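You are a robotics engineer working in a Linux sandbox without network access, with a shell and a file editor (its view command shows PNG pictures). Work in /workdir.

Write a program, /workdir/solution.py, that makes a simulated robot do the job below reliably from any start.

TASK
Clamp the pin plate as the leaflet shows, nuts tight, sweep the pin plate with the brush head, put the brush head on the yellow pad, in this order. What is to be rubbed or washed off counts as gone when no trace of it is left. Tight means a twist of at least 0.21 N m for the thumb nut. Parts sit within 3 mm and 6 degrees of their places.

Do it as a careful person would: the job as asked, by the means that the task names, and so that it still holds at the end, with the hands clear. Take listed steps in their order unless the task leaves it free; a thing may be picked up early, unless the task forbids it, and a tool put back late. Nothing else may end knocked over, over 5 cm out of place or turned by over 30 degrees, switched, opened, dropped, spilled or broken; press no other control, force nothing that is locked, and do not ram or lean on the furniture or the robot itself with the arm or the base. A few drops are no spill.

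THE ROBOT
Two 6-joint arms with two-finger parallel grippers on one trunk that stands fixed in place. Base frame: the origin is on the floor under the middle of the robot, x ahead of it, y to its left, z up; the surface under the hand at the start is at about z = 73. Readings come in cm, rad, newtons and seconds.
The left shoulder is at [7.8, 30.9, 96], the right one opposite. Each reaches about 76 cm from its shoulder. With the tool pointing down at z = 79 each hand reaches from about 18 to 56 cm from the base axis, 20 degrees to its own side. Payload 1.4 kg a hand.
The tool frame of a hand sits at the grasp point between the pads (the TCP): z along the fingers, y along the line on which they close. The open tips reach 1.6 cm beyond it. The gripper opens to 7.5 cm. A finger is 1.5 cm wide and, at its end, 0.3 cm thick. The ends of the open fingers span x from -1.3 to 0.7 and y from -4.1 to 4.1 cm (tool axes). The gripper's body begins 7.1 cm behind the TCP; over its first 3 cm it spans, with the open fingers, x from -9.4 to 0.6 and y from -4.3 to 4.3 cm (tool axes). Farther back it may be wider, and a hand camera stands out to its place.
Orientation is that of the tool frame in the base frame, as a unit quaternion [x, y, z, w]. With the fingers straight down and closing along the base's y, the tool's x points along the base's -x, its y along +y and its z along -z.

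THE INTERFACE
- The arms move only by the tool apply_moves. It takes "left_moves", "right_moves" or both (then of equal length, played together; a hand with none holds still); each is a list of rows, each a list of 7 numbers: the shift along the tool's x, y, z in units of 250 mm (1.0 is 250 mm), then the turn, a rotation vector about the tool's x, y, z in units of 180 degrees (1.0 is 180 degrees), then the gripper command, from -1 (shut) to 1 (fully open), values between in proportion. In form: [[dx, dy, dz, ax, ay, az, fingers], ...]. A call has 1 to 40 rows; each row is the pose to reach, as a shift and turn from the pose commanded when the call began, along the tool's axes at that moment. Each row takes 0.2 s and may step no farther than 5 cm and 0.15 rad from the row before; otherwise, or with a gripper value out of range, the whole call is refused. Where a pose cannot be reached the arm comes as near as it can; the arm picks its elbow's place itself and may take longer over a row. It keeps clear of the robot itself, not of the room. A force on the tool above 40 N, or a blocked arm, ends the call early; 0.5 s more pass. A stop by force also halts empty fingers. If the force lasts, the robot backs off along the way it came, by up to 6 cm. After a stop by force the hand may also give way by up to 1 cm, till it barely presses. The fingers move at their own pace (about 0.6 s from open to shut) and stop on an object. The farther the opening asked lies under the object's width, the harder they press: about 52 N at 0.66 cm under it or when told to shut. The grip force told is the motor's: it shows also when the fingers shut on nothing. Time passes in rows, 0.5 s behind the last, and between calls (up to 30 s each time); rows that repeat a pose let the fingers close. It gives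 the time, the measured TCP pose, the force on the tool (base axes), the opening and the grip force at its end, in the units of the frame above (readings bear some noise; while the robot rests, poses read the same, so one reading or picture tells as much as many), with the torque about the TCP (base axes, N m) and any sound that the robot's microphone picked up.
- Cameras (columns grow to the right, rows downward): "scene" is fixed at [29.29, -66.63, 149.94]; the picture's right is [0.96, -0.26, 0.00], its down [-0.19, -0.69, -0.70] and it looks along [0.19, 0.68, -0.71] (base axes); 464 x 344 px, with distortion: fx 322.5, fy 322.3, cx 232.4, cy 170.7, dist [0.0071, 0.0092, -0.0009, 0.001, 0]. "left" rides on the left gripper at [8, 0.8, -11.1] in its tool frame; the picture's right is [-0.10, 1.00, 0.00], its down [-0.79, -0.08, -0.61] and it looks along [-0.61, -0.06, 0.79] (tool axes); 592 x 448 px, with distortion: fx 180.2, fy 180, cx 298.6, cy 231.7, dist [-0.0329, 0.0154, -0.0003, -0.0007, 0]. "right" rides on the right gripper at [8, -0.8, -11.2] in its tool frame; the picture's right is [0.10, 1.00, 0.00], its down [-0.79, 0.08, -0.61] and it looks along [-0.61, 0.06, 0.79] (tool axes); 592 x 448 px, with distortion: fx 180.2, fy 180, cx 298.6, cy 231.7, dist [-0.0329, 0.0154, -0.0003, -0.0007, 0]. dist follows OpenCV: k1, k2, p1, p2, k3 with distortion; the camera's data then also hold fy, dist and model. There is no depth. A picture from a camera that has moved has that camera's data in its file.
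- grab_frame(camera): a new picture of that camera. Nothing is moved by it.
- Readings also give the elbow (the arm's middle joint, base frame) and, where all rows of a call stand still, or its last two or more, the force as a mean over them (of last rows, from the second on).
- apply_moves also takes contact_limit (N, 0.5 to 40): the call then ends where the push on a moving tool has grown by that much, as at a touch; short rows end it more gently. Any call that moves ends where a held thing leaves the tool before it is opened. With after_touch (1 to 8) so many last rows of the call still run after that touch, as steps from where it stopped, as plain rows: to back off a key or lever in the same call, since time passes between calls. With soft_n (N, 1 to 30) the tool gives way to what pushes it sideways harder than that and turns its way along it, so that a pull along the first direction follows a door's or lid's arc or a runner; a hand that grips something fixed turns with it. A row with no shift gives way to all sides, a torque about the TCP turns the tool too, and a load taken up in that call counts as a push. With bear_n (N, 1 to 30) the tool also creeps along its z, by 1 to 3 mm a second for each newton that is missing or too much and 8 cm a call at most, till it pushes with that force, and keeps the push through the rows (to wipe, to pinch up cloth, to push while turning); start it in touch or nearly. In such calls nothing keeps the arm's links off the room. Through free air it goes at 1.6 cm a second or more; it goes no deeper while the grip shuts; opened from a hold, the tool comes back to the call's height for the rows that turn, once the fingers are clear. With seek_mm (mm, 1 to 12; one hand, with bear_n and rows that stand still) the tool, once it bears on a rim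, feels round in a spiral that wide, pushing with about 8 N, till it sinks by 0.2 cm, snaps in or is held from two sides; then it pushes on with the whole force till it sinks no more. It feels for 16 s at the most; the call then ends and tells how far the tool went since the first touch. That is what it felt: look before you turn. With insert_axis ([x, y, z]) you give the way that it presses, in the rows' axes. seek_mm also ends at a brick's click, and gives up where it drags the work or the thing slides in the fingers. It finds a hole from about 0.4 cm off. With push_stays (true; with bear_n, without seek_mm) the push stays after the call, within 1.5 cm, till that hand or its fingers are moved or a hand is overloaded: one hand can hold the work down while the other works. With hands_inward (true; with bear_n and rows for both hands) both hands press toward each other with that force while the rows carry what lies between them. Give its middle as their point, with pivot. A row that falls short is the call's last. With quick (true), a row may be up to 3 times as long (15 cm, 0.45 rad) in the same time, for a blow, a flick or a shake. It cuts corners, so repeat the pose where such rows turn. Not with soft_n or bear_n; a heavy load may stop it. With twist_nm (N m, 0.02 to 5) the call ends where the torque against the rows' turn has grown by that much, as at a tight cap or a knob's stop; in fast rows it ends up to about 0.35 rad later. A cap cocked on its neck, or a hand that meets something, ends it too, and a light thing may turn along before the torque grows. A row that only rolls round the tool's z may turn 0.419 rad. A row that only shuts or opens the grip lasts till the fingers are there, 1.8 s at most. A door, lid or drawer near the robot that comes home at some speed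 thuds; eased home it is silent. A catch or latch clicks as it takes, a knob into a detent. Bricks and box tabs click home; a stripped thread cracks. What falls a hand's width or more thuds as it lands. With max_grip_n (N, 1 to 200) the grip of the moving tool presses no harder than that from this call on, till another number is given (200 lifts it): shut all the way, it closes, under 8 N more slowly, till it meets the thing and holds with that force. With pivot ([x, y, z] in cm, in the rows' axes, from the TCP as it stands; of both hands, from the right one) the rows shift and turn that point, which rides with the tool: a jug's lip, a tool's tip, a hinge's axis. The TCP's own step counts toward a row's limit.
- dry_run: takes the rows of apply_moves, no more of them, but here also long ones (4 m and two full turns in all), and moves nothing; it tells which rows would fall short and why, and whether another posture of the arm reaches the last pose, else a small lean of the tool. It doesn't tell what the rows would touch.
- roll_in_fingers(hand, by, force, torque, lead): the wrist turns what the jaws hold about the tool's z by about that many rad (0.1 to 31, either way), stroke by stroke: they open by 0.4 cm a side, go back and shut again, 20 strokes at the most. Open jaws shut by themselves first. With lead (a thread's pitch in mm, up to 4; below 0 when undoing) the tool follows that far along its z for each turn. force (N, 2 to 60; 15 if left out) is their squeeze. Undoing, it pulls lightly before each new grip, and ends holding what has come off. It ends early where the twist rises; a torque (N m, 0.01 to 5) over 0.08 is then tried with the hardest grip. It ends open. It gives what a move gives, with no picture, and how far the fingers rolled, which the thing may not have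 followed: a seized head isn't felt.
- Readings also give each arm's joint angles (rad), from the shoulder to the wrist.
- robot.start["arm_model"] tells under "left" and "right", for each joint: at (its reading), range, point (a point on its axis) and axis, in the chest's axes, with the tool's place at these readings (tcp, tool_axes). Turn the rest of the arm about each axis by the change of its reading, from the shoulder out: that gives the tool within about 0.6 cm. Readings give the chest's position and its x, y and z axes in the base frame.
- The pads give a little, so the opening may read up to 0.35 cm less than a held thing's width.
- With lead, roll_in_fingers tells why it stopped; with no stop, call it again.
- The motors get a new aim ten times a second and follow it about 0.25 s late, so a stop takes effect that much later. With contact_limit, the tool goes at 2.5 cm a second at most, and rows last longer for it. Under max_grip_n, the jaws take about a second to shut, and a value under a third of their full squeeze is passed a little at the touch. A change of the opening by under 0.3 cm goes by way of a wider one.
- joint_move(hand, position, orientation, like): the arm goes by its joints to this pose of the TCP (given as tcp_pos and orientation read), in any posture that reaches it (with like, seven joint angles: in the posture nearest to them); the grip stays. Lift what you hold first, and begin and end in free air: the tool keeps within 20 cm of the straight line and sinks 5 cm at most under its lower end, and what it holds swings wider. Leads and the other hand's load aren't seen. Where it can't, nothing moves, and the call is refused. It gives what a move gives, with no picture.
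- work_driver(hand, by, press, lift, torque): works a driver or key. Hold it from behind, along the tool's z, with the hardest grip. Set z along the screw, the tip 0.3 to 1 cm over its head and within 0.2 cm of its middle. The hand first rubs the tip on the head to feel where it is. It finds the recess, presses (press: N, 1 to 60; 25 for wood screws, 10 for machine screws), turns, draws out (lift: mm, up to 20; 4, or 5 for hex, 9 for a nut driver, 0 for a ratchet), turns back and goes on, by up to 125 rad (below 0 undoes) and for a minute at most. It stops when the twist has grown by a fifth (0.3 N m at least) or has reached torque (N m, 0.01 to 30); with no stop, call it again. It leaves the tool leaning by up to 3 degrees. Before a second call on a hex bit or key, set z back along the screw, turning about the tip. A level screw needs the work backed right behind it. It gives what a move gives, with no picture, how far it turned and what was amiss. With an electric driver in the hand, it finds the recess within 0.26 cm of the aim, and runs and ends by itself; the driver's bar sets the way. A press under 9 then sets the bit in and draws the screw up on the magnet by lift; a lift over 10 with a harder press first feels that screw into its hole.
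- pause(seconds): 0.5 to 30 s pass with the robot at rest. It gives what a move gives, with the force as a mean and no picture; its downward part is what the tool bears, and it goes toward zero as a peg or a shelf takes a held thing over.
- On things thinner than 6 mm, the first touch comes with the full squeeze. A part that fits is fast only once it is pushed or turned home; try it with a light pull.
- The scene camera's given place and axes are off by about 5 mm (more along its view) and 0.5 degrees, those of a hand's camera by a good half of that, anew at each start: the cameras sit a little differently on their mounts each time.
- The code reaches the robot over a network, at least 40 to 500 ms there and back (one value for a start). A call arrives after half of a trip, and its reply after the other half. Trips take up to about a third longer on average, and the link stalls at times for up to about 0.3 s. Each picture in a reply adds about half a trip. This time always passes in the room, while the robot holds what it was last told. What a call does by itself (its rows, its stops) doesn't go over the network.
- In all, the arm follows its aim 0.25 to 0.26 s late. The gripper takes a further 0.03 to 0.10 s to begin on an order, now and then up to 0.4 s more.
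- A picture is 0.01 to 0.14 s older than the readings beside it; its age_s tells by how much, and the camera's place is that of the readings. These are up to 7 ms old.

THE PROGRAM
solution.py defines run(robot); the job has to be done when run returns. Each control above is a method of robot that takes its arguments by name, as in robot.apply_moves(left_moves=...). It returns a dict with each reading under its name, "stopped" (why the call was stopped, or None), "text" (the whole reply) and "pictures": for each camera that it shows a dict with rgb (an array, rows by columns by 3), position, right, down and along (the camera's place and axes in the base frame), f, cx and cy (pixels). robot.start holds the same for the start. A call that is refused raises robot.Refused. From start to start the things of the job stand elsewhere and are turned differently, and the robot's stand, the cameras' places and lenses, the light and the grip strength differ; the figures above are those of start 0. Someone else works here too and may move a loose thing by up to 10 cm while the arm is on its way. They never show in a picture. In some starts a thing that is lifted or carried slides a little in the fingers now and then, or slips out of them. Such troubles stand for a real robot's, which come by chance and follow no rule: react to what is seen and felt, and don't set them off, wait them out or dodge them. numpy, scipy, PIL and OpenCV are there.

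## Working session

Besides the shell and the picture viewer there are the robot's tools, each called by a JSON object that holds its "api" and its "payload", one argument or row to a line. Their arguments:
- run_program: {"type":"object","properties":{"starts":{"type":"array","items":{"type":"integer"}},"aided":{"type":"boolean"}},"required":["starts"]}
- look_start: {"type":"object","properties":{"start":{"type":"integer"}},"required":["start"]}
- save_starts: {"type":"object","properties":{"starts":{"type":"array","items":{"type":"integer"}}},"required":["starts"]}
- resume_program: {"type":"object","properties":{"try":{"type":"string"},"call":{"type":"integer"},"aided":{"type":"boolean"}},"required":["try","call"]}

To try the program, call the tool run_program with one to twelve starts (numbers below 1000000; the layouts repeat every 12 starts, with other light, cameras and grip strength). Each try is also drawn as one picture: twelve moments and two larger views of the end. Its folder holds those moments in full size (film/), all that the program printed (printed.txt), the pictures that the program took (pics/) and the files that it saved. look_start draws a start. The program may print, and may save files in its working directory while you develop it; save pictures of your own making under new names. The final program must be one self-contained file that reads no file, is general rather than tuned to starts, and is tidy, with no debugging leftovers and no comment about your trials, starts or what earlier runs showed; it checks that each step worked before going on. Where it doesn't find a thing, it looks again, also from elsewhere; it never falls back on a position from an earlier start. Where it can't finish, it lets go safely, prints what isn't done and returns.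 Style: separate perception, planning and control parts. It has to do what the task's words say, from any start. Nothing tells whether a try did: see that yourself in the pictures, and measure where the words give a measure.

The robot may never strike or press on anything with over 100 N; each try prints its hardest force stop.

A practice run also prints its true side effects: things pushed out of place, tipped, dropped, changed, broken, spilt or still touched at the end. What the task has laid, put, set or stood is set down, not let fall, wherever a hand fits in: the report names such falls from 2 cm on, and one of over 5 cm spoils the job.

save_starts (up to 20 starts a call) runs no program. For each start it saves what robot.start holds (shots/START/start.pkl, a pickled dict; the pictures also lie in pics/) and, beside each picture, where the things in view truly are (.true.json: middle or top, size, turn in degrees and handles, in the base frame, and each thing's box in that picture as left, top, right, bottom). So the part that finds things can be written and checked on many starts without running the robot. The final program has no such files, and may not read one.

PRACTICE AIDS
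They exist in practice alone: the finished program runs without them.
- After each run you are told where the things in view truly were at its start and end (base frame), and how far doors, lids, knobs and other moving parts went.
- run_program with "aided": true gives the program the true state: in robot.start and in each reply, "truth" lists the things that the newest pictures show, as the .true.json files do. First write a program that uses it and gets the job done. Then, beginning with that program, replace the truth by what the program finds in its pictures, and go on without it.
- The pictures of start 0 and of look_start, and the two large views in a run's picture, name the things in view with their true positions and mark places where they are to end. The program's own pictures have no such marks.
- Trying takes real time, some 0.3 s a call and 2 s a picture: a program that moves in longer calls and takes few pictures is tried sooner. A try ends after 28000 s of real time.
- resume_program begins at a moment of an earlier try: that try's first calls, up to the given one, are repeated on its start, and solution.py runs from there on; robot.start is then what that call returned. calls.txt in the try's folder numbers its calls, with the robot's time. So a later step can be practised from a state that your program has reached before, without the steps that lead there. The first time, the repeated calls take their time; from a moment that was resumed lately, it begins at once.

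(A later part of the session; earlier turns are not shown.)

```bash
cd /workdir; ls; ls dev runs; cat dev/base0.py; cat dev/ba.py; cat dev/util.py
```

```text
dev
pics
runs
shots
solution.py
start0
dev:
ba.py
ba2.py
base0.py
fr.py
fr2.py
kerr.py
kerr2.py
kin0.py
leaf.py
poses.pkl
util.py

runs:
002_start1
003_start0
004_start9
006_start10
007_start10
007_start4
008_start4
008_start5
import numpy as np, cv2, pickle, time
from scipy.spatial.transform import Rotation as Rot
np.set_printoptions(precision=2,suppress=True,linewidth=160)
DOWN=np.diag([-1.,1,-1])
def rv(v): return Rot.from_rotvec(v).as_matrix()
def pose(r,h): return np.array(r[h+'_tcp_pos'],float),Rot.from_quat(r[h+'_orientation']).as_matrix()
class A:
    def __init__(s,robot,h):
        s.r=robot;s.h=h;s.last=robot.start;s.p,s.R=pose(robot.start,h);s.g=1.
    def rows(s,p,R,g=None,step=3.,astep=.12):
        g=s.g if g is None else g
        d=s.R.T@(np.array(p,float)-s.p);w=Rot.from_matrix(s.R.T@R).as_rotvec()
        n=int(max(1,np.ceil(np.linalg.norm(d)/step),np.ceil(np.linalg.norm(w)/astep)))
        return [[*(d*k/n/25),*(w*k/n/np.pi),g] for k in range(1,n+1)]
    def go(s,p,R,g=None,step=3.,hold=0,**kw):
        rows=s.rows(p,R,g,step); rows+=[rows[-1]]*hold
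        s.last=s.r.apply_moves(**{s.h+'_moves':[[float(x) for x in r] for r in rows]},**kw)
        s.p=np.array(p,float);s.R=R;s.g=rows[-1][-1]
        s.report();return s.last
    def report(s):
        mp,mR=pose(s.last,s.h)
        print(s.h,'t',s.last['time'],'cmd',s.p,'err',mp-s.p,'rot',np.degrees(Rot.from_matrix(mR@s.R.T).as_rotvec()),'F',s.last[s.h+'_force'],s.last['stopped'])
J=[0,1,3,4,5,6]
def rod(a,t):
    K=np.array([[0,-a[2],a[1]],[a[2],0,-a[0]],[-a[1],a[0],0]]);return np.eye(3)+np.sin(t)*K+(1-np.cos(t))*K@K
class Kin:
    def __init__(s,st,h):
        m=st['arm_model'][h];s.q0=np.array(m['at'])[J];s.rng=np.array(m['range'])[J]
        s.pt=np.array(m['point'])[J]+[0,0,96];s.ax=np.array(m['axis'])[J];s.ax/=np.linalg.norm(s.ax,axis=1,keepdims=True)
        s.tcp=np.array(m['tcp'])+[0,0,96];s.R=Rot.from_matrix(np.array(m['tool_axes']).T).as_matrix()
    def fk(s,q):
        R=np.eye(3);t=np.zeros(3);ax=[];pt=[]
        for i in range(6):
            ax.append(R@s.ax[i]);pt.append(R@s.pt[i]+t)
            Q=rod(s.ax[i],q[i]-s.q0[i]);t=t+R@(s.pt[i]-Q@s.pt[i]);R=R@Q
        return R@s.tcp+t,R@s.R,np.array(ax),np.array(pt)
    def ik(s,p,R,q=None):
        q=s.q0.copy() if q is None else q.copy()
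        for it in range(60):
            pp,RR,ax,pt=s.fk(q)
            e=np.r_[p-pp,20*Rot.from_matrix(R@RR.T).as_rotvec()]
            if np.abs(e).max()<1e-3:return q
            Jm=np.r_[np.cross(ax,pp-pt).T,20*ax.T]
            dq=np.linalg.solve(Jm.T@Jm+1*np.eye(6),Jm.T@e);dq*=min(1,.4/np.abs(dq).max())
            q=np.clip(q+dq,s.rng[:,0]+.05,s.rng[:,1]-.05)
        return None
def RT(az,tilt): return rv([0,0,np.radians(az)])@rv([0,-np.radians(tilt),0])@DOWN
def strip(r):
    r=dict(r);r['pictures']={k:{a:b for a,b in v.items()} for k,v in r['pictures'].items()};return r
from util import *
from scipy.spatial.transform import Rotation as Rot
import sys,time
np.set_printoptions(precision=3,suppress=True,linewidth=170)
def rv(v): return cv2.Rodrigues(np.asarray(v,float))[0]
def project(c,P,p=None,R=None):
    q=(P-(c.p if p is None else p))@(c.R if R is None else R)
    z=np.maximum(q[...,2],1e-3);x=q[...,0]/z;y=q[...,1]/z;r2=np.minimum(x*x+y*y,20);k=c.d;f=1+k[0]*r2+k[1]*r2*r2
    return np.stack([(x*f+2*k[2]*x*y+k[3]*(r2+2*x*x))*c.K[0,0]+c.K[0,2],(y*f+k[2]*(r2+2*y*y)+2*k[3]*x*y)*c.K[1,1]+c.K[1,2]],-1)
COL=dict(teal=(62,98,108),wood=(160,128,88),steel=(140,143,142),side=(70,78,78),white=(200,202,190),yellow=(200,170,30),green=(48,100,68),dark=(50,50,50),ring=(190,160,70),label=(185,185,180),floor=(100,98,105))
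LC={k:np.log(np.array(v)+8.) for k,v in COL.items()}
M=dict(fx=47.1,fy=2.,fa=8.,fb=15.3,fz=76.3,hx=1.5,hy=5.8,sx=4.,sy=2.8,ey=13.5,rh=.42,re=.55,rr=.95,
  mx0=28.5,mx1=60.5,my0=-40.,my1=44.,mz=73.8,mz0=73.6,mz1=73.6,
  pa=3.85,pb=5.,wr=1.15,ayc=0,lx0=28.9,lx1=30.4,ly0=-3.5,ly1=7.5,gx=66.2,gy0=-30.,gy1=10.,gz=73.1,
  ax0=40.3,ax1=48.9,ay0=23.8,ay1=38.4,az=74.9,ahx=3.05,ahy=6.,ar=.45,bx0=47.2,bx1=50.4,by0=-25.4,by1=-17.2,bz=74.9,br=.55,bh=2.5,
  wx=37.4,g1=3.,g2=6.,gw=.17,tx=24.6)
def model(m,cam):
    P=[];T=[];D=[];tag=[]
    def line(a,b,cin,cout,n,t):
        a=np.array(a,float);b=np.array(b,float);s=(np.arange(n)+.5)/n
        P.append(a+s[:,None]*(b-a));T.append(np.tile((b-a)/np.linalg.norm(b-a),(n,1)));D.append(np.tile(LC[cin]-LC[cout],(n,1)));tag.extend([t]*n)
    def rect(x0,x1,y0,y1,z,cin,cout,nx,ny,t,zs=None):
        c=[(x0,y0),(x1,y0),(x1,y1),(x0,y1)];face=[cam[1]<y0,cam[0]>x1,cam[1]>y1,cam[0]<x0]
        for i in range(4):
            zz=z if zs is None else zs[i]
            line((*c[i],zz),(*c[(i+1)%4],zz),cin,'side' if face[i] and t in('fix','rack') else cout,ny if i%2 else nx,t)
    def circ(x,y,z,r,cin,cout,n,t):
        a=np.arange(n)*2*np.pi/n
        P.append(np.c_[x+r*np.cos(a),y+r*np.sin(a),np.full(n,z)]);T.append(np.c_[-np.sin(a),np.cos(a),0*a]);D.append(np.tile(LC[cin]-LC[cout],(n,1)));tag.extend([t]*n)
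    fx,fy,fz=m['fx'],m['fy'],m['fz']
    rect(fx-m['fa'],fx+m['fa'],fy-m['fb'],fy+m['fb'],fz,'steel','teal',16,30,'fix')
    for s in(-1,1):
        circ(fx-s*m['hx'],fy+s*m['hy'],fz,m['rr'],'ring','steel',12,'ring')
        circ(fx+s*m['hx'],fy+s*m['hy'],fz,m['rh'],'dark','steel',8,'hole')
        circ(fx+m['sx'],fy+s*m['sy'],fz,m['rh'],'dark','steel',8,'hole')
        circ(fx,fy+s*m['ey'],fz,m['re'],'dark','steel',8,'hole')
        for g in('g1','g2'):
            for e in(-1,1):
                line((fx+s*m[g]+e*m['gw'],fy-e*14,fz),(fx+s*m[g]+e*m['gw'],fy+e*14,fz),'dark','steel',14,'groove')
    rect(m['mx0'],m['mx1'],m['my0'],m['my1'],m['mz'],'teal','wood',24,60,'mat',zs=[m['mz1'],m['mz'],m['mz1'],m['mz0']])
    rect(56.3-m['pa'],56.3+m['pa'],36.5-m['pb'],36.5+m['pb'],73.8,'yellow','teal',7,9,'pad')
    rect(m['lx0'],m['lx1'],m['ly0'],m['ly1'],73.8,'label','teal',2,10,'label')
    z=m['gz'];line((62,m['gy0'],z),(m['gx'],m['gy0'],z),'green','wood',4,'green');line((m['gx'],m['gy0'],z),(m['gx'],m['gy1'],z),'green','wood',25,'green');line((m['gx'],m['gy1'],z),(62,m['gy1'],z),'green','wood',4,'green')
    rect(m['ax0'],m['ax1'],m['ay0'],m['ay1'],m['az'],'white','teal',8,14,'rack')
    rect(m['bx0'],m['bx1'],m['by0'],m['by1'],m['bz'],'white','teal',4,8,'rack')
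    for i in(-1,1):
        for j in(-1,0,1): circ((m['ax0']+m['ax1'])/2+i*m['ahx'],(m['ay0']+m['ay1'])/2+j*m['ahy'],m['az'],m['ar'],'dark','white',8,'rhole')
        circ((m['bx0']+m['bx1'])/2,(m['by0']+m['by1'])/2+i*m['bh'],m['bz'],m['br'],'dark','white',8,'rhole')
    LC['washer']=np.log(np.array([150,150,150.]));LC['brass']=np.log(np.array([180,140,50.]));LC['plate']=np.log(np.array([65,65,60.]))
    circ(37.4,-19,75.1,m.get('wr',1.15),'washer','teal',12,'washer');circ(37.4,-24.5,75.1,m.get('wr',1.15),'washer','teal',12,'washer')
    line((m['tx'],40,73),(m['tx'],-40,73),'wood','floor',30,'table')
    return np.vstack(P),np.vstack(T),np.vstack(D),np.array(tag)
def hidden(cam,P,lo,hi):
    d=cam-P+1e-9;t0=(np.array(lo)-P)/d;t1=(np.array(hi)-P)/d
    a=np.minimum(t0,t1).max(1);b=np.maximum(t0,t1).min(1);return (a<b)&(b>0)&(a<1)
def handmask(c,hand,op):
    m=np.zeros((448,592),'u1');cp=np.array([8,.8,-11.1]) if hand=='left' else np.array([8,-.8,-11.2])
    sg=1 if hand=='left' else -1
    R=np.array([[-.1*sg,1,0],[-.79,-.08*sg,-.61],[-.61,-.06*sg,.79]]).T
    def hull(pts): cv2.fillConvexPoly(m,cv2.convexHull(project(c,np.array(pts,float),cp,R).astype('i4')),1)
    for s in(-1,1): hull([(x,s*(op/2+y),z) for x,y,z in[(.9,-.2,2),(-1.5,-.2,2),(.9,.6,2),(-1.5,.6,2),(.9,-.2,-7),(.9,3,-7),(-9.5,-.2,-7),(-9.5,3,-7)]])
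    hull([(x,y,z) for x in(-9.5,.8) for y in(-6,6) for z in(-7,-12)]);m[370:]=1
    return cv2.dilate(m,np.ones((7,7)))
def measure(c,m,rad):
    P,T,D,tag=model(m,c.p)
    uv=project(c,P);t=project(c,P+.01*T)-uv;sc=np.linalg.norm(t,axis=1)/.01;t/=np.linalg.norm(t,axis=1,keepdims=True)+1e-12
    n=np.c_[t[:,1],-t[:,0]]  # points inward
    ok=((P-c.p)@c.R[:,2]>2)&(uv>3).all(1)&(uv<[588,444]).all(1)
    ok&=~hidden(c.p,P+[0,0,.05],(m['fx']-m['fa'],m['fy']-m['fb'],73),(m['fx']+m['fa'],m['fy']+m['fb'],m['fz']))
    ii=np.clip(uv,0,[591,447]).astype(int);ok&=c.mask[ii[:,1],ii[:,0]]==0
    s=np.arange(-rad-1,rad+1.01,.5)
    g=uv[:,None,None]+s[None,:,None,None]*n[:,None,None]+np.array([-1,0,1.])[None,None,:,None]*t[:,None,None]
    g=g.reshape(len(P),-1,2).astype('f4')
    pr=cv2.remap(c.L,g[...,0],g[...,1],cv2.INTER_CUBIC,borderMode=cv2.BORDER_REPLICATE).reshape(len(P),len(s),3,3).mean(2)
    W=D-.7*D.mean(1,keepdims=True);W/=(W*D).sum(1,keepdims=True)
    f=(pr*W[:,None]).sum(2);d=f[:,2:]-f[:,:-2];s=s[1:-1]
    k=np.argmax(d[:,1:-1]*np.exp(-.5*(s[1:-1]/rad)**2),1)+1;r=np.arange(len(P))
    a,b,e=d[r,k-1],d[r,k],d[r,k+1]
    off=s[k]+.25*np.clip((a-e)/np.minimum(a-2*b+e,-1e-6),-1,1)
    ok&=(b>.08)&(b>=a)&(b>=e)
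    return dict(i=np.flatnonzero(ok),uv=(uv+off[:,None]*n)[ok],n=n[ok],P=P[ok],tag=tag[ok],b=b[ok])
def posejac(c,P,n):
    u0=project(c,P);J=[]
    for k in range(6):
        e=np.zeros(6);e[k]=1e-4
        J.append(((project(c,P,c.p+e[:3],rv(e[3:])@c.R)-u0)*n).sum(1)/1e-4)
    return u0,np.array(J).T
def track(c,m,rads):
    for rad in rads:
        o=measure(c,m,rad)
        use=np.ones(len(o['i']),bool) if rad<4 else np.isin(o['tag'],['fix','mat','pad','green','rack','label','table','ring'])
        for it in range(5):
            u,J=posejac(c,o['P'],o['n']);r=((o['uv']-u)*o['n']).sum(1)
            w=use/(1+(r/(rad*.6/(1+it*.5)))**2)**2
            pri=np.diag([1/.7**2]*3+[1/.1**2]*3)*(rad/3)**2
            e=np.r_[c.p0-c.p,cv2.Rodrigues(c.R0@c.R.T)[0][:,0]]
            x=np.linalg.solve(J.T@(J*w[:,None])+pri,J.T@(w*r)+pri@e);c.p=c.p+x[:3];c.R=rv(x[3:])@c.R
    return (np.abs(r)<1).sum(),len(r)
def draw(c,m,s=2):
    im=cv2.resize(c.rgb[...,::-1],None,fx=s,fy=s,interpolation=cv2.INTER_CUBIC)
    o=measure(c,m,2)
    P=model(m,c.p)[0];ok=(P-c.p)@c.R[:,2]>1
    for u in project(c,P[ok]): cv2.circle(im,tuple(np.clip((u+.5)*s-.5,-99,9999).round().astype(int).tolist()),1,(255,0,255),-1)
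    return im[:348*s][::-1,::-1]
def load(run):
    st,log=pickle.load(open(run+'/log.pkl','rb'));C=[]
    for h,p,R,r,pic in log:
        c=Cam(pic);c.h=h;c.r=r;c.p0=c.p.copy();c.R0=c.R.copy();c.L=np.log(cv2.GaussianBlur(c.rgb.astype('f4'),(0,0),.6)+8);c.mask=handmask(c,h,r[h+'_opening']);C.append(c)
    return st,C
def bundle(C,m,keys,rad):
    H=np.eye(len(keys))*1;g=np.zeros(len(keys));keep=[];allr=[];tags=[]
    for c in C:
        o=measure(c,m,rad);u,J=posejac(c,o['P'],o['n']);r=((o['uv']-u)*o['n']).sum(1)
        w=1/(1+(r/(rad*.4))**2)**2*np.where(o['tag']=='washer',5,1);allr.append(r);tags.append(o['tag'])
        Jp=np.array([((project(c,o['P']+1e-3*e)-u)*o['n']).sum(1)/1e-3 for e in np.eye(3)]).T
        P0=model(m,c.p)[0][o['i']]
        K=np.array([((model({**m,k:m[k]+1e-3},c.p)[0][o['i']]-P0)*Jp).sum(1)/1e-3 for k in keys]).T
        pri=np.diag([1/.7**2]*3+[1/.1**2]*3)*.1;e=np.r_[c.p0-c.p,cv2.Rodrigues(c.R0@c.R.T)[0][:,0]]
        A=J.T@(J*w[:,None])+pri;B=J.T@(K*w[:,None]);a=J.T@(w*r)+pri@e;Ai=np.linalg.inv(A)
        H+=K.T@(K*w[:,None])-B.T@Ai@B;g+=K.T@(w*r)-B.T@Ai@a;keep.append((Ai,B,a))
    x=np.linalg.solve(H,g)
    for k,v in zip(keys,x): m[k]+=v
    for c,(Ai,B,a) in zip(C,keep):
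        y=Ai@(a-B@x);c.p=c.p+y[:3];c.R=rv(y[3:])@c.R
    r=np.concatenate(allr);t=np.concatenate(tags)
    print({str(k):round(float(np.median(np.abs(r[t==k]))),2) for k in set(t)})
if __name__=='__main__':
    st,C=load('../runs/006_start10');m=dict(M)
    for i,c in enumerate(C):
        n=track(c,m,[20,14,9,6,4,3])
        print(i,n,c.p-c.p0,np.degrees(cv2.Rodrigues(c.R0.T@c.R)[0][:,0]))
    ims=[draw(C[i],m,1) for i in range(0,60,5)]
    cv2.imwrite('../pics/a.png',np.vstack([np.hstack(ims[i:i+3]) for i in range(0,12,3)]))
    pickle.dump([(c.p,c.R) for c in C],open('poses.pkl','wb'))
import numpy as np, cv2, pickle, json
def start(s): return pickle.load(open(f'/workdir/shots/{s}/start.pkl','rb'))
class Cam:
    def __init__(s,p):
        s.p=np.array(p['position'],float)
        R=np.array([p['right'],p['down'],p['along']],float).T
        u,_,vt=np.linalg.svd(R); s.R=u@vt
        s.K=np.array([[p['f'],0,p['cx']],[0,p.get('fy',p['f']),p['cy']],[0,0,1.]])
        s.d=np.array(p.get('dist',[0]*5),float); s.rgb=p.get('rgb')
    def proj(s,P):
        P=np.asarray(P,float); q=(P.reshape(-1,3)-s.p)@s.R
        uv,_=cv2.projectPoints(q,np.zeros(3),np.zeros(3),s.K,s.d)
        return uv.reshape(P.shape[:-1]+(2,))
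    def ray(s,uv):
        uv=np.asarray(uv,float)
        n=cv2.undistortPointsIter(uv.reshape(-1,1,2),s.K,s.d,None,None,(3,40,1e-9)).reshape(-1,2)
        d=np.c_[n,np.ones(len(n))]@s.R.T
        d/=np.linalg.norm(d,axis=1,keepdims=True)
        return d.reshape(uv.shape[:-1]+(3,))
    def onz(s,uv,z):
        d=s.ray(uv); return s.p+d*((z-s.p[2])/d[...,2:3])
def tri(cams,uvs):
    A=np.zeros((3,3));b=np.zeros(3)
    for c,uv in zip(cams,uvs):
        d=c.ray(uv);M=np.eye(3)-np.outer(d,d);A+=M;b+=M@c.p
    return np.linalg.solve(A,b)
def loadcam(path):
    p=json.load(open(path+'.json')); p['rgb']=cv2.imread(path+'.png')[...,::-1].copy(); return Cam(p)
def ortho(c,z,x0=24,x1=76,y0=-50,y1=52,s=16,grid=True):
    xs=np.arange(x1,x0,-1/s);ys=np.arange(y1,y0,-1/s)
    P=np.stack([*np.meshgrid(xs,ys,indexing='ij'),np.full((len(xs),len(ys)),z)],-1)
    q=(P-c.p)@c.R;zz=np.maximum(q[...,2],1e-3);x=q[...,0]/zz;y=q[...,1]/zz;r2=np.minimum(x*x+y*y,20);k=c.d;f=1+k[0]*r2+k[1]*r2*r2
    u=(x*f+2*k[2]*x*y+k[3]*(r2+2*x*x))*c.K[0,0]+c.K[0,2];v=(y*f+k[2]*(r2+2*y*y)+2*k[3]*x*y)*c.K[1,1]+c.K[1,2]
    im=cv2.remap(c.rgb[...,::-1].copy(),u.astype('f4'),v.astype('f4'),cv2.INTER_CUBIC)
    if grid:
        for x in range(int(np.ceil(x0/5))*5,int(x1),5):
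            for y in range(int(np.ceil(y0/5))*5,int(y1),5): cv2.drawMarker(im,(int((y1-y)*s),int((x1-x)*s)),(0,0,255),0,5)
            cv2.putText(im,str(x),(0,int((x1-x)*s)),0,.45,(0,255,255))
        for y in range(int(np.ceil(y0/5))*5,int(y1),5): cv2.putText(im,str(y),(int((y1-y)*s)-8,12),0,.45,(0,255,255))
    return im
```

View /workdir/start0/pics/000_scene.png

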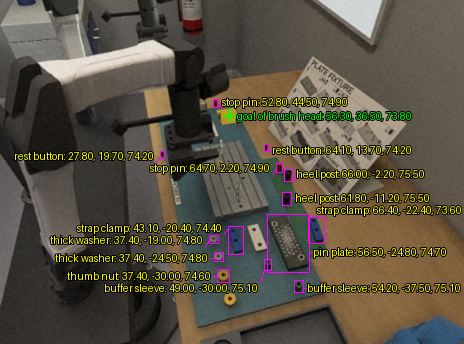

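```bash
cd /workdir; ls -lt pics | head -50; cat dev/kerr2.py; cat dev/leaf.py; cat shots/0/pics/000_scene.true.json | head -c 2500
```

```text
total 34168
-rw-r--r-- 1 agent agent 3556087 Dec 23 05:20 a.png
-rw-r--r-- 1 agent agent 4066319 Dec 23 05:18 a3.png
-rw-r--r-- 1 agent agent 3995331 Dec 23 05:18 a2.png
-rw-r--r-- 1 agent agent 4586700 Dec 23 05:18 a1.png
-rw-r--r-- 1 agent agent 4535632 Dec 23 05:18 a0.png
-rw-r--r-- 1 agent agent 2689442 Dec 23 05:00 leaf.png
-rw-r--r-- 1 agent agent 2143129 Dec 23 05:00 ref.png
-rw-r--r-- 1 agent agent 2946816 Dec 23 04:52 scene_8.png
-rw-r--r-- 1 agent agent 3284000 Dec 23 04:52 scene_4.png
-rw-r--r-- 1 agent agent 3165276 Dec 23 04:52 scene_0.png
from ba import *
from kin0 import Kin,J
np.set_printoptions(precision=2,suppress=True,linewidth=190)
st,C=load('../runs/006_start10');m,poses=pickle.load(open('poses.pkl','rb'))
for h in('right','left'):
    k=Kin(st,h);qp=k.q0;rows=[]
    cs=[c for c in C if c.h==h]
    A=[];b=[]
    for c in cs:
        tp=np.array(c.r[h+'_tcp_pos']);tR=Rot.from_quat(c.r[h+'_orientation']).as_matrix()
        A.append(np.c_[tR,np.eye(3)]);b.append(c.p0-tp)
    x,res,_,_=np.linalg.lstsq(np.vstack(A),np.concatenate(b),rcond=None);print('reported cam',x,np.sqrt(res/90))
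    mp=x[:3];mR=Rot.from_matrix([Rot.from_quat(c.r[h+'_orientation']).as_matrix().T@c.R0 for c in cs]).mean().as_matrix();print(np.round(mR,4).tolist())
    for c,(p,R) in zip(C,poses):
        if c.h!=h: continue
        q=np.array(c.r[h+'_joint angles'])[J];tp,tR,ax,pt=k.fk(q);d=np.sign(q-qp);qp=q
        c.p,c.R=p,R
        if len(measure(c,m,2)['i'])<200: continue
        cp=tp+tR@mp;cR=tR@mR
        Jm=np.r_[np.cross(ax,cp-pt).T,ax.T]
        e=np.r_[p-cp,cv2.Rodrigues(R@cR.T)[0][:,0]]
        mount=np.zeros((6,6));mount[:3,:3]=tR;mount[3:,3:]=tR
        base=np.eye(6);base[:3,3:]=np.cross(np.eye(3),cp-pt[0]).T
        mass=[(1.3,(pt[1]+pt[2])/2,2),(1.2,(pt[2]+pt[3])/2,3),(.4,pt[4],4),(.9,tp-tR@[4.4,0,10],6)]
        tau=np.array([sum(ms*9.81*np.cross(cm-pt[j],[0,0,-1])@ax[j]/100 for ms,cm,n in mass if j<n) for j in range(6)])
        rows.append(dict(e=e,off=Jm,mount=mount,base=base,tau=(Jm*tau)[:,1:],dirn=Jm*d,sg=(Jm*np.tanh(tau/.03))[:,3:],q=q,gain=Jm*(q-k.q0),t=tau,Jm=Jm))
    W=np.array([1,1,1,20,20,20.])
    for use in(['off','mount'],['off','mount','base'],['off','mount','tau'],['off','mount','gain'],['off','mount','tau','dirn'],['off','mount','tau','base'],['off','mount','tau','sg'],['off','mount','tau','base','dirn','gain']):
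        A=np.vstack([np.hstack([r[u] for u in use])*W[:,None] for r in rows]);b=np.concatenate([r['e']*W for r in rows])
        sc=np.concatenate([[.3]*3+[.01]*3 if u in('mount','base') else [.03]*rows[0][u].shape[1] for u in use])
        x=np.linalg.solve(A.T@A+np.diag(.03**2/sc**2),A.T@b);r=(b-A@x).reshape(-1,6)/W
        print(use,'rms',np.round(r[:,:3].std(0)*10,2),'mm',np.degrees(r[:,3:].std(0)))
        i=0
        for u in use:
            n=rows[0][u].shape[1];v=x[i:i+n];i+=n
            print('     ',u,np.r_[v[:3],np.degrees(v[3:])] if u in('mount','base') else np.degrees(v),end='')
        print()
from util import *
import glob
fs=sorted(glob.glob('../runs/004_start9/pics/0*_left.png'))[1:]
W,H=1760,1240
def und(c,uv):
    d=c.ray(np.array(uv,float))@c.R; return d[:,:2]/d[:,2:]
def warp(c,Hm):
    g=np.stack(np.meshgrid(np.arange(W),np.arange(H)),-1).reshape(-1,2).astype(float)
    n=cv2.perspectiveTransform(g[None],Hm)[0]
    r2=(n**2).sum(1);k=c.d;s=1+k[0]*r2+k[1]*r2*r2
    x,y=n.T
    u=(x*s+2*k[2]*x*y+k[3]*(r2+2*x*x))*c.K[0,0]+c.K[0,2];v=(y*s+k[2]*(r2+2*y*y)+2*k[3]*x*y)*c.K[1,1]+c.K[1,2]
    u=u.reshape(H,W).astype('f4');v=v.reshape(H,W).astype('f4')
    im=cv2.remap(c.rgb[...,::-1].copy(),u,v,cv2.INTER_LANCZOS4)
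    J=np.abs(np.gradient(u,axis=1)*np.gradient(v,axis=0)-np.gradient(u,axis=0)*np.gradient(v,axis=1))
    ok=(u>2)&(u<589)&(v>2)&(v<200)
    return im,J*ok
cams=[loadcam(f[:-4]) for f in fs]
c=cams[3]
# corners in flipped picture
pts=np.array([(250,200-2),(437,200-16),(592+10,200+180),(235,200+237)],float)
uv=np.c_[591-pts[:,0],447-pts[:,1]]
dst=np.array([(0,0),(W,0),(W,H),(0,H)],float)
H0=cv2.getPerspectiveTransform(dst.astype('f4'),und(c,uv).astype('f4'))
ref,_=warp(c,H0); cv2.imwrite('../pics/ref.png',ref)
sift=cv2.SIFT_create()
def feats(im): return sift.detectAndCompute(cv2.resize(cv2.cvtColor(im,6),None,fx=.4,fy=.4,interpolation=cv2.INTER_AREA),None)
kr,dr=feats(ref)
n0=np.array([-.89,0,.45]);P0=np.array([79.,5,85])
d=np.c_[und(c,uv),np.ones(4)]@c.R.T;X=c.p+d*(((P0-c.p)@n0)/(d@n0))[:,None]
acc=0;ws=0
for c2 in cams:
    q=(X-c2.p)@c2.R;H1=cv2.getPerspectiveTransform(dst.astype('f4'),(q[:,:2]/q[:,2:]).astype('f4'))
    for it in range(2):
        im,w=warp(c2,H1);k,dd=feats(im)
        m=[a for a,b in cv2.BFMatcher().knnMatch(dr,dd,k=2) if a.distance<.75*b.distance]
        Hh,inl=cv2.findHomography(np.array([kr[a.queryIdx].pt for a in m])/.4,np.array([k[a.trainIdx].pt for a in m])/.4,cv2.RANSAC,3)
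        H1=H1@Hh
    im,w=warp(c2,H1);print(inl.sum())
    w=w**2
    acc=acc+im*w[...,None];ws=ws+w
out=acc/(ws[...,None]+1e-12)
out=out+1.2*(out-cv2.GaussianBlur(out,(0,0),4))
cv2.imwrite('../pics/leaf.png',np.clip(out*1.35,0,255))
{"time_s": 0.0, "things": [{"name": "locating pin", "centre": [58.3, 30.7, 75.6], "size": [1.4, 1.4, 3.6], "yaw": 150.0, "tilt": 0, "foot_top_z": [73.8, 77.4]}, {"name": "locating pin", "centre": [52.3, 35.0, 75.6], "size": [1.4, 1.4, 3.6], "yaw": 34.0, "tilt": 0, "foot_top_z": [73.8, 77.4]}, {"name": "rest button", "centre": [27.8, 19.7, 74.2], "size": [1.4, 1.4, 2.4], "yaw": -18.0, "tilt": 0, "foot_top_z": [73.0, 75.4], "box": [160, 151, 164, 158]}, {"name": "rest button", "centre": [64.1, 13.7, 74.2], "size": [1.4, 1.4, 2.4], "yaw": 35.0, "tilt": 0, "foot_top_z": [73.0, 75.4], "box": [264, 144, 268, 151]}, {"name": "stop pin", "centre": [52.8, 44.5, 74.9], "size": [1.9, 1.9, 3.9], "yaw": -1.0, "tilt": 0, "foot_top_z": [73.0, 76.9], "box": [213, 99, 218, 107]}, {"name": "stop pin", "centre": [64.7, 2.2, 74.9], "size": [1.9, 1.9, 3.9], "yaw": 43.0, "tilt": 0, "foot_top_z": [73.0, 76.9], "box": [276, 163, 282, 172]}, {"name": "pin plate", "centre": [56.5, -24.8, 74.7], "size": [16.0, 5.6, 1.8], "yaw": -90.0, "tilt": 0, "foot_top_z": [73.8, 75.6], "box": [267, 214, 309, 272]}, {"name": "heel post", "centre": [61.8, -11.2, 75.5], "size": [2.2, 2.2, 5.0], "yaw": 66.0, "tilt": 0, "foot_top_z": [73.0, 78.0], "box": [282, 192, 291, 205]}, {"name": "buffer sleeve", "centre": [49.0, -30.0, 75.1], "size": [1.8, 1.8, 2.6], "yaw": -90.0, "tilt": 0, "foot_top_z": [73.8, 76.4], "box": [264, 259, 271, 270]}, {"name": "strap clamp", "centre": [43.1, -20.4, 74.4], "size": [7.8, 2.3, 1.2], "yaw": 90.0, "tilt": 0, "foot_top_z": [73.8, 75.0], "box": [228, 226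, 243, 254]}, {"name": "thick washer", "centre": [37.4, -19.0, 74.8], "size": [2.3, 2.3, 0.5], "yaw": -90.0, "tilt": 0, "foot_top_z": [74.6, 75.1], "box": [209, 235, 218, 243]}, {"name": "heel post", "centre": [66.0, -2.2, 75.5], "size": [2.2, 2.2, 5.0], "yaw": 174.0, "tilt": 0, "foot_top_z": [73.0, 78.0], "box": [284, 169, 292, 181]}, {"name": "buffer sleeve", "centre": [54.2, -37.5, 75.1], "size": [1.8, 1.8, 2.6], "yaw": -123.0, "tilt": 0, "foot_top_z": [73.8, 76.4], "box": [294, 280, 303, 292]}, {"name": "strap clamp", "centre": [66.4, -22.4, 73.6], "size": [7.8, 2.3, 1.2], "yaw": 81.0, "tilt": 0, "foot_top_z": [73.0, 74.2], "box": [308, 217, 324, 243]}, {"name": "thick washer", "centre": [37.4, -24.5, 74.8], "size": [2.3, 2.3, 0.5], "yaw": -90.0, "tilt": 0, "foot_top_z": [74.6, 75.1], "box": [214, 252, 223, 261]}, {"name": "thumb nut", "centre": [37.4, -30.0, 74.6], "size": [2.9, 2.9, 1.6], "yaw": -90.0, "tilt": 0, "
```

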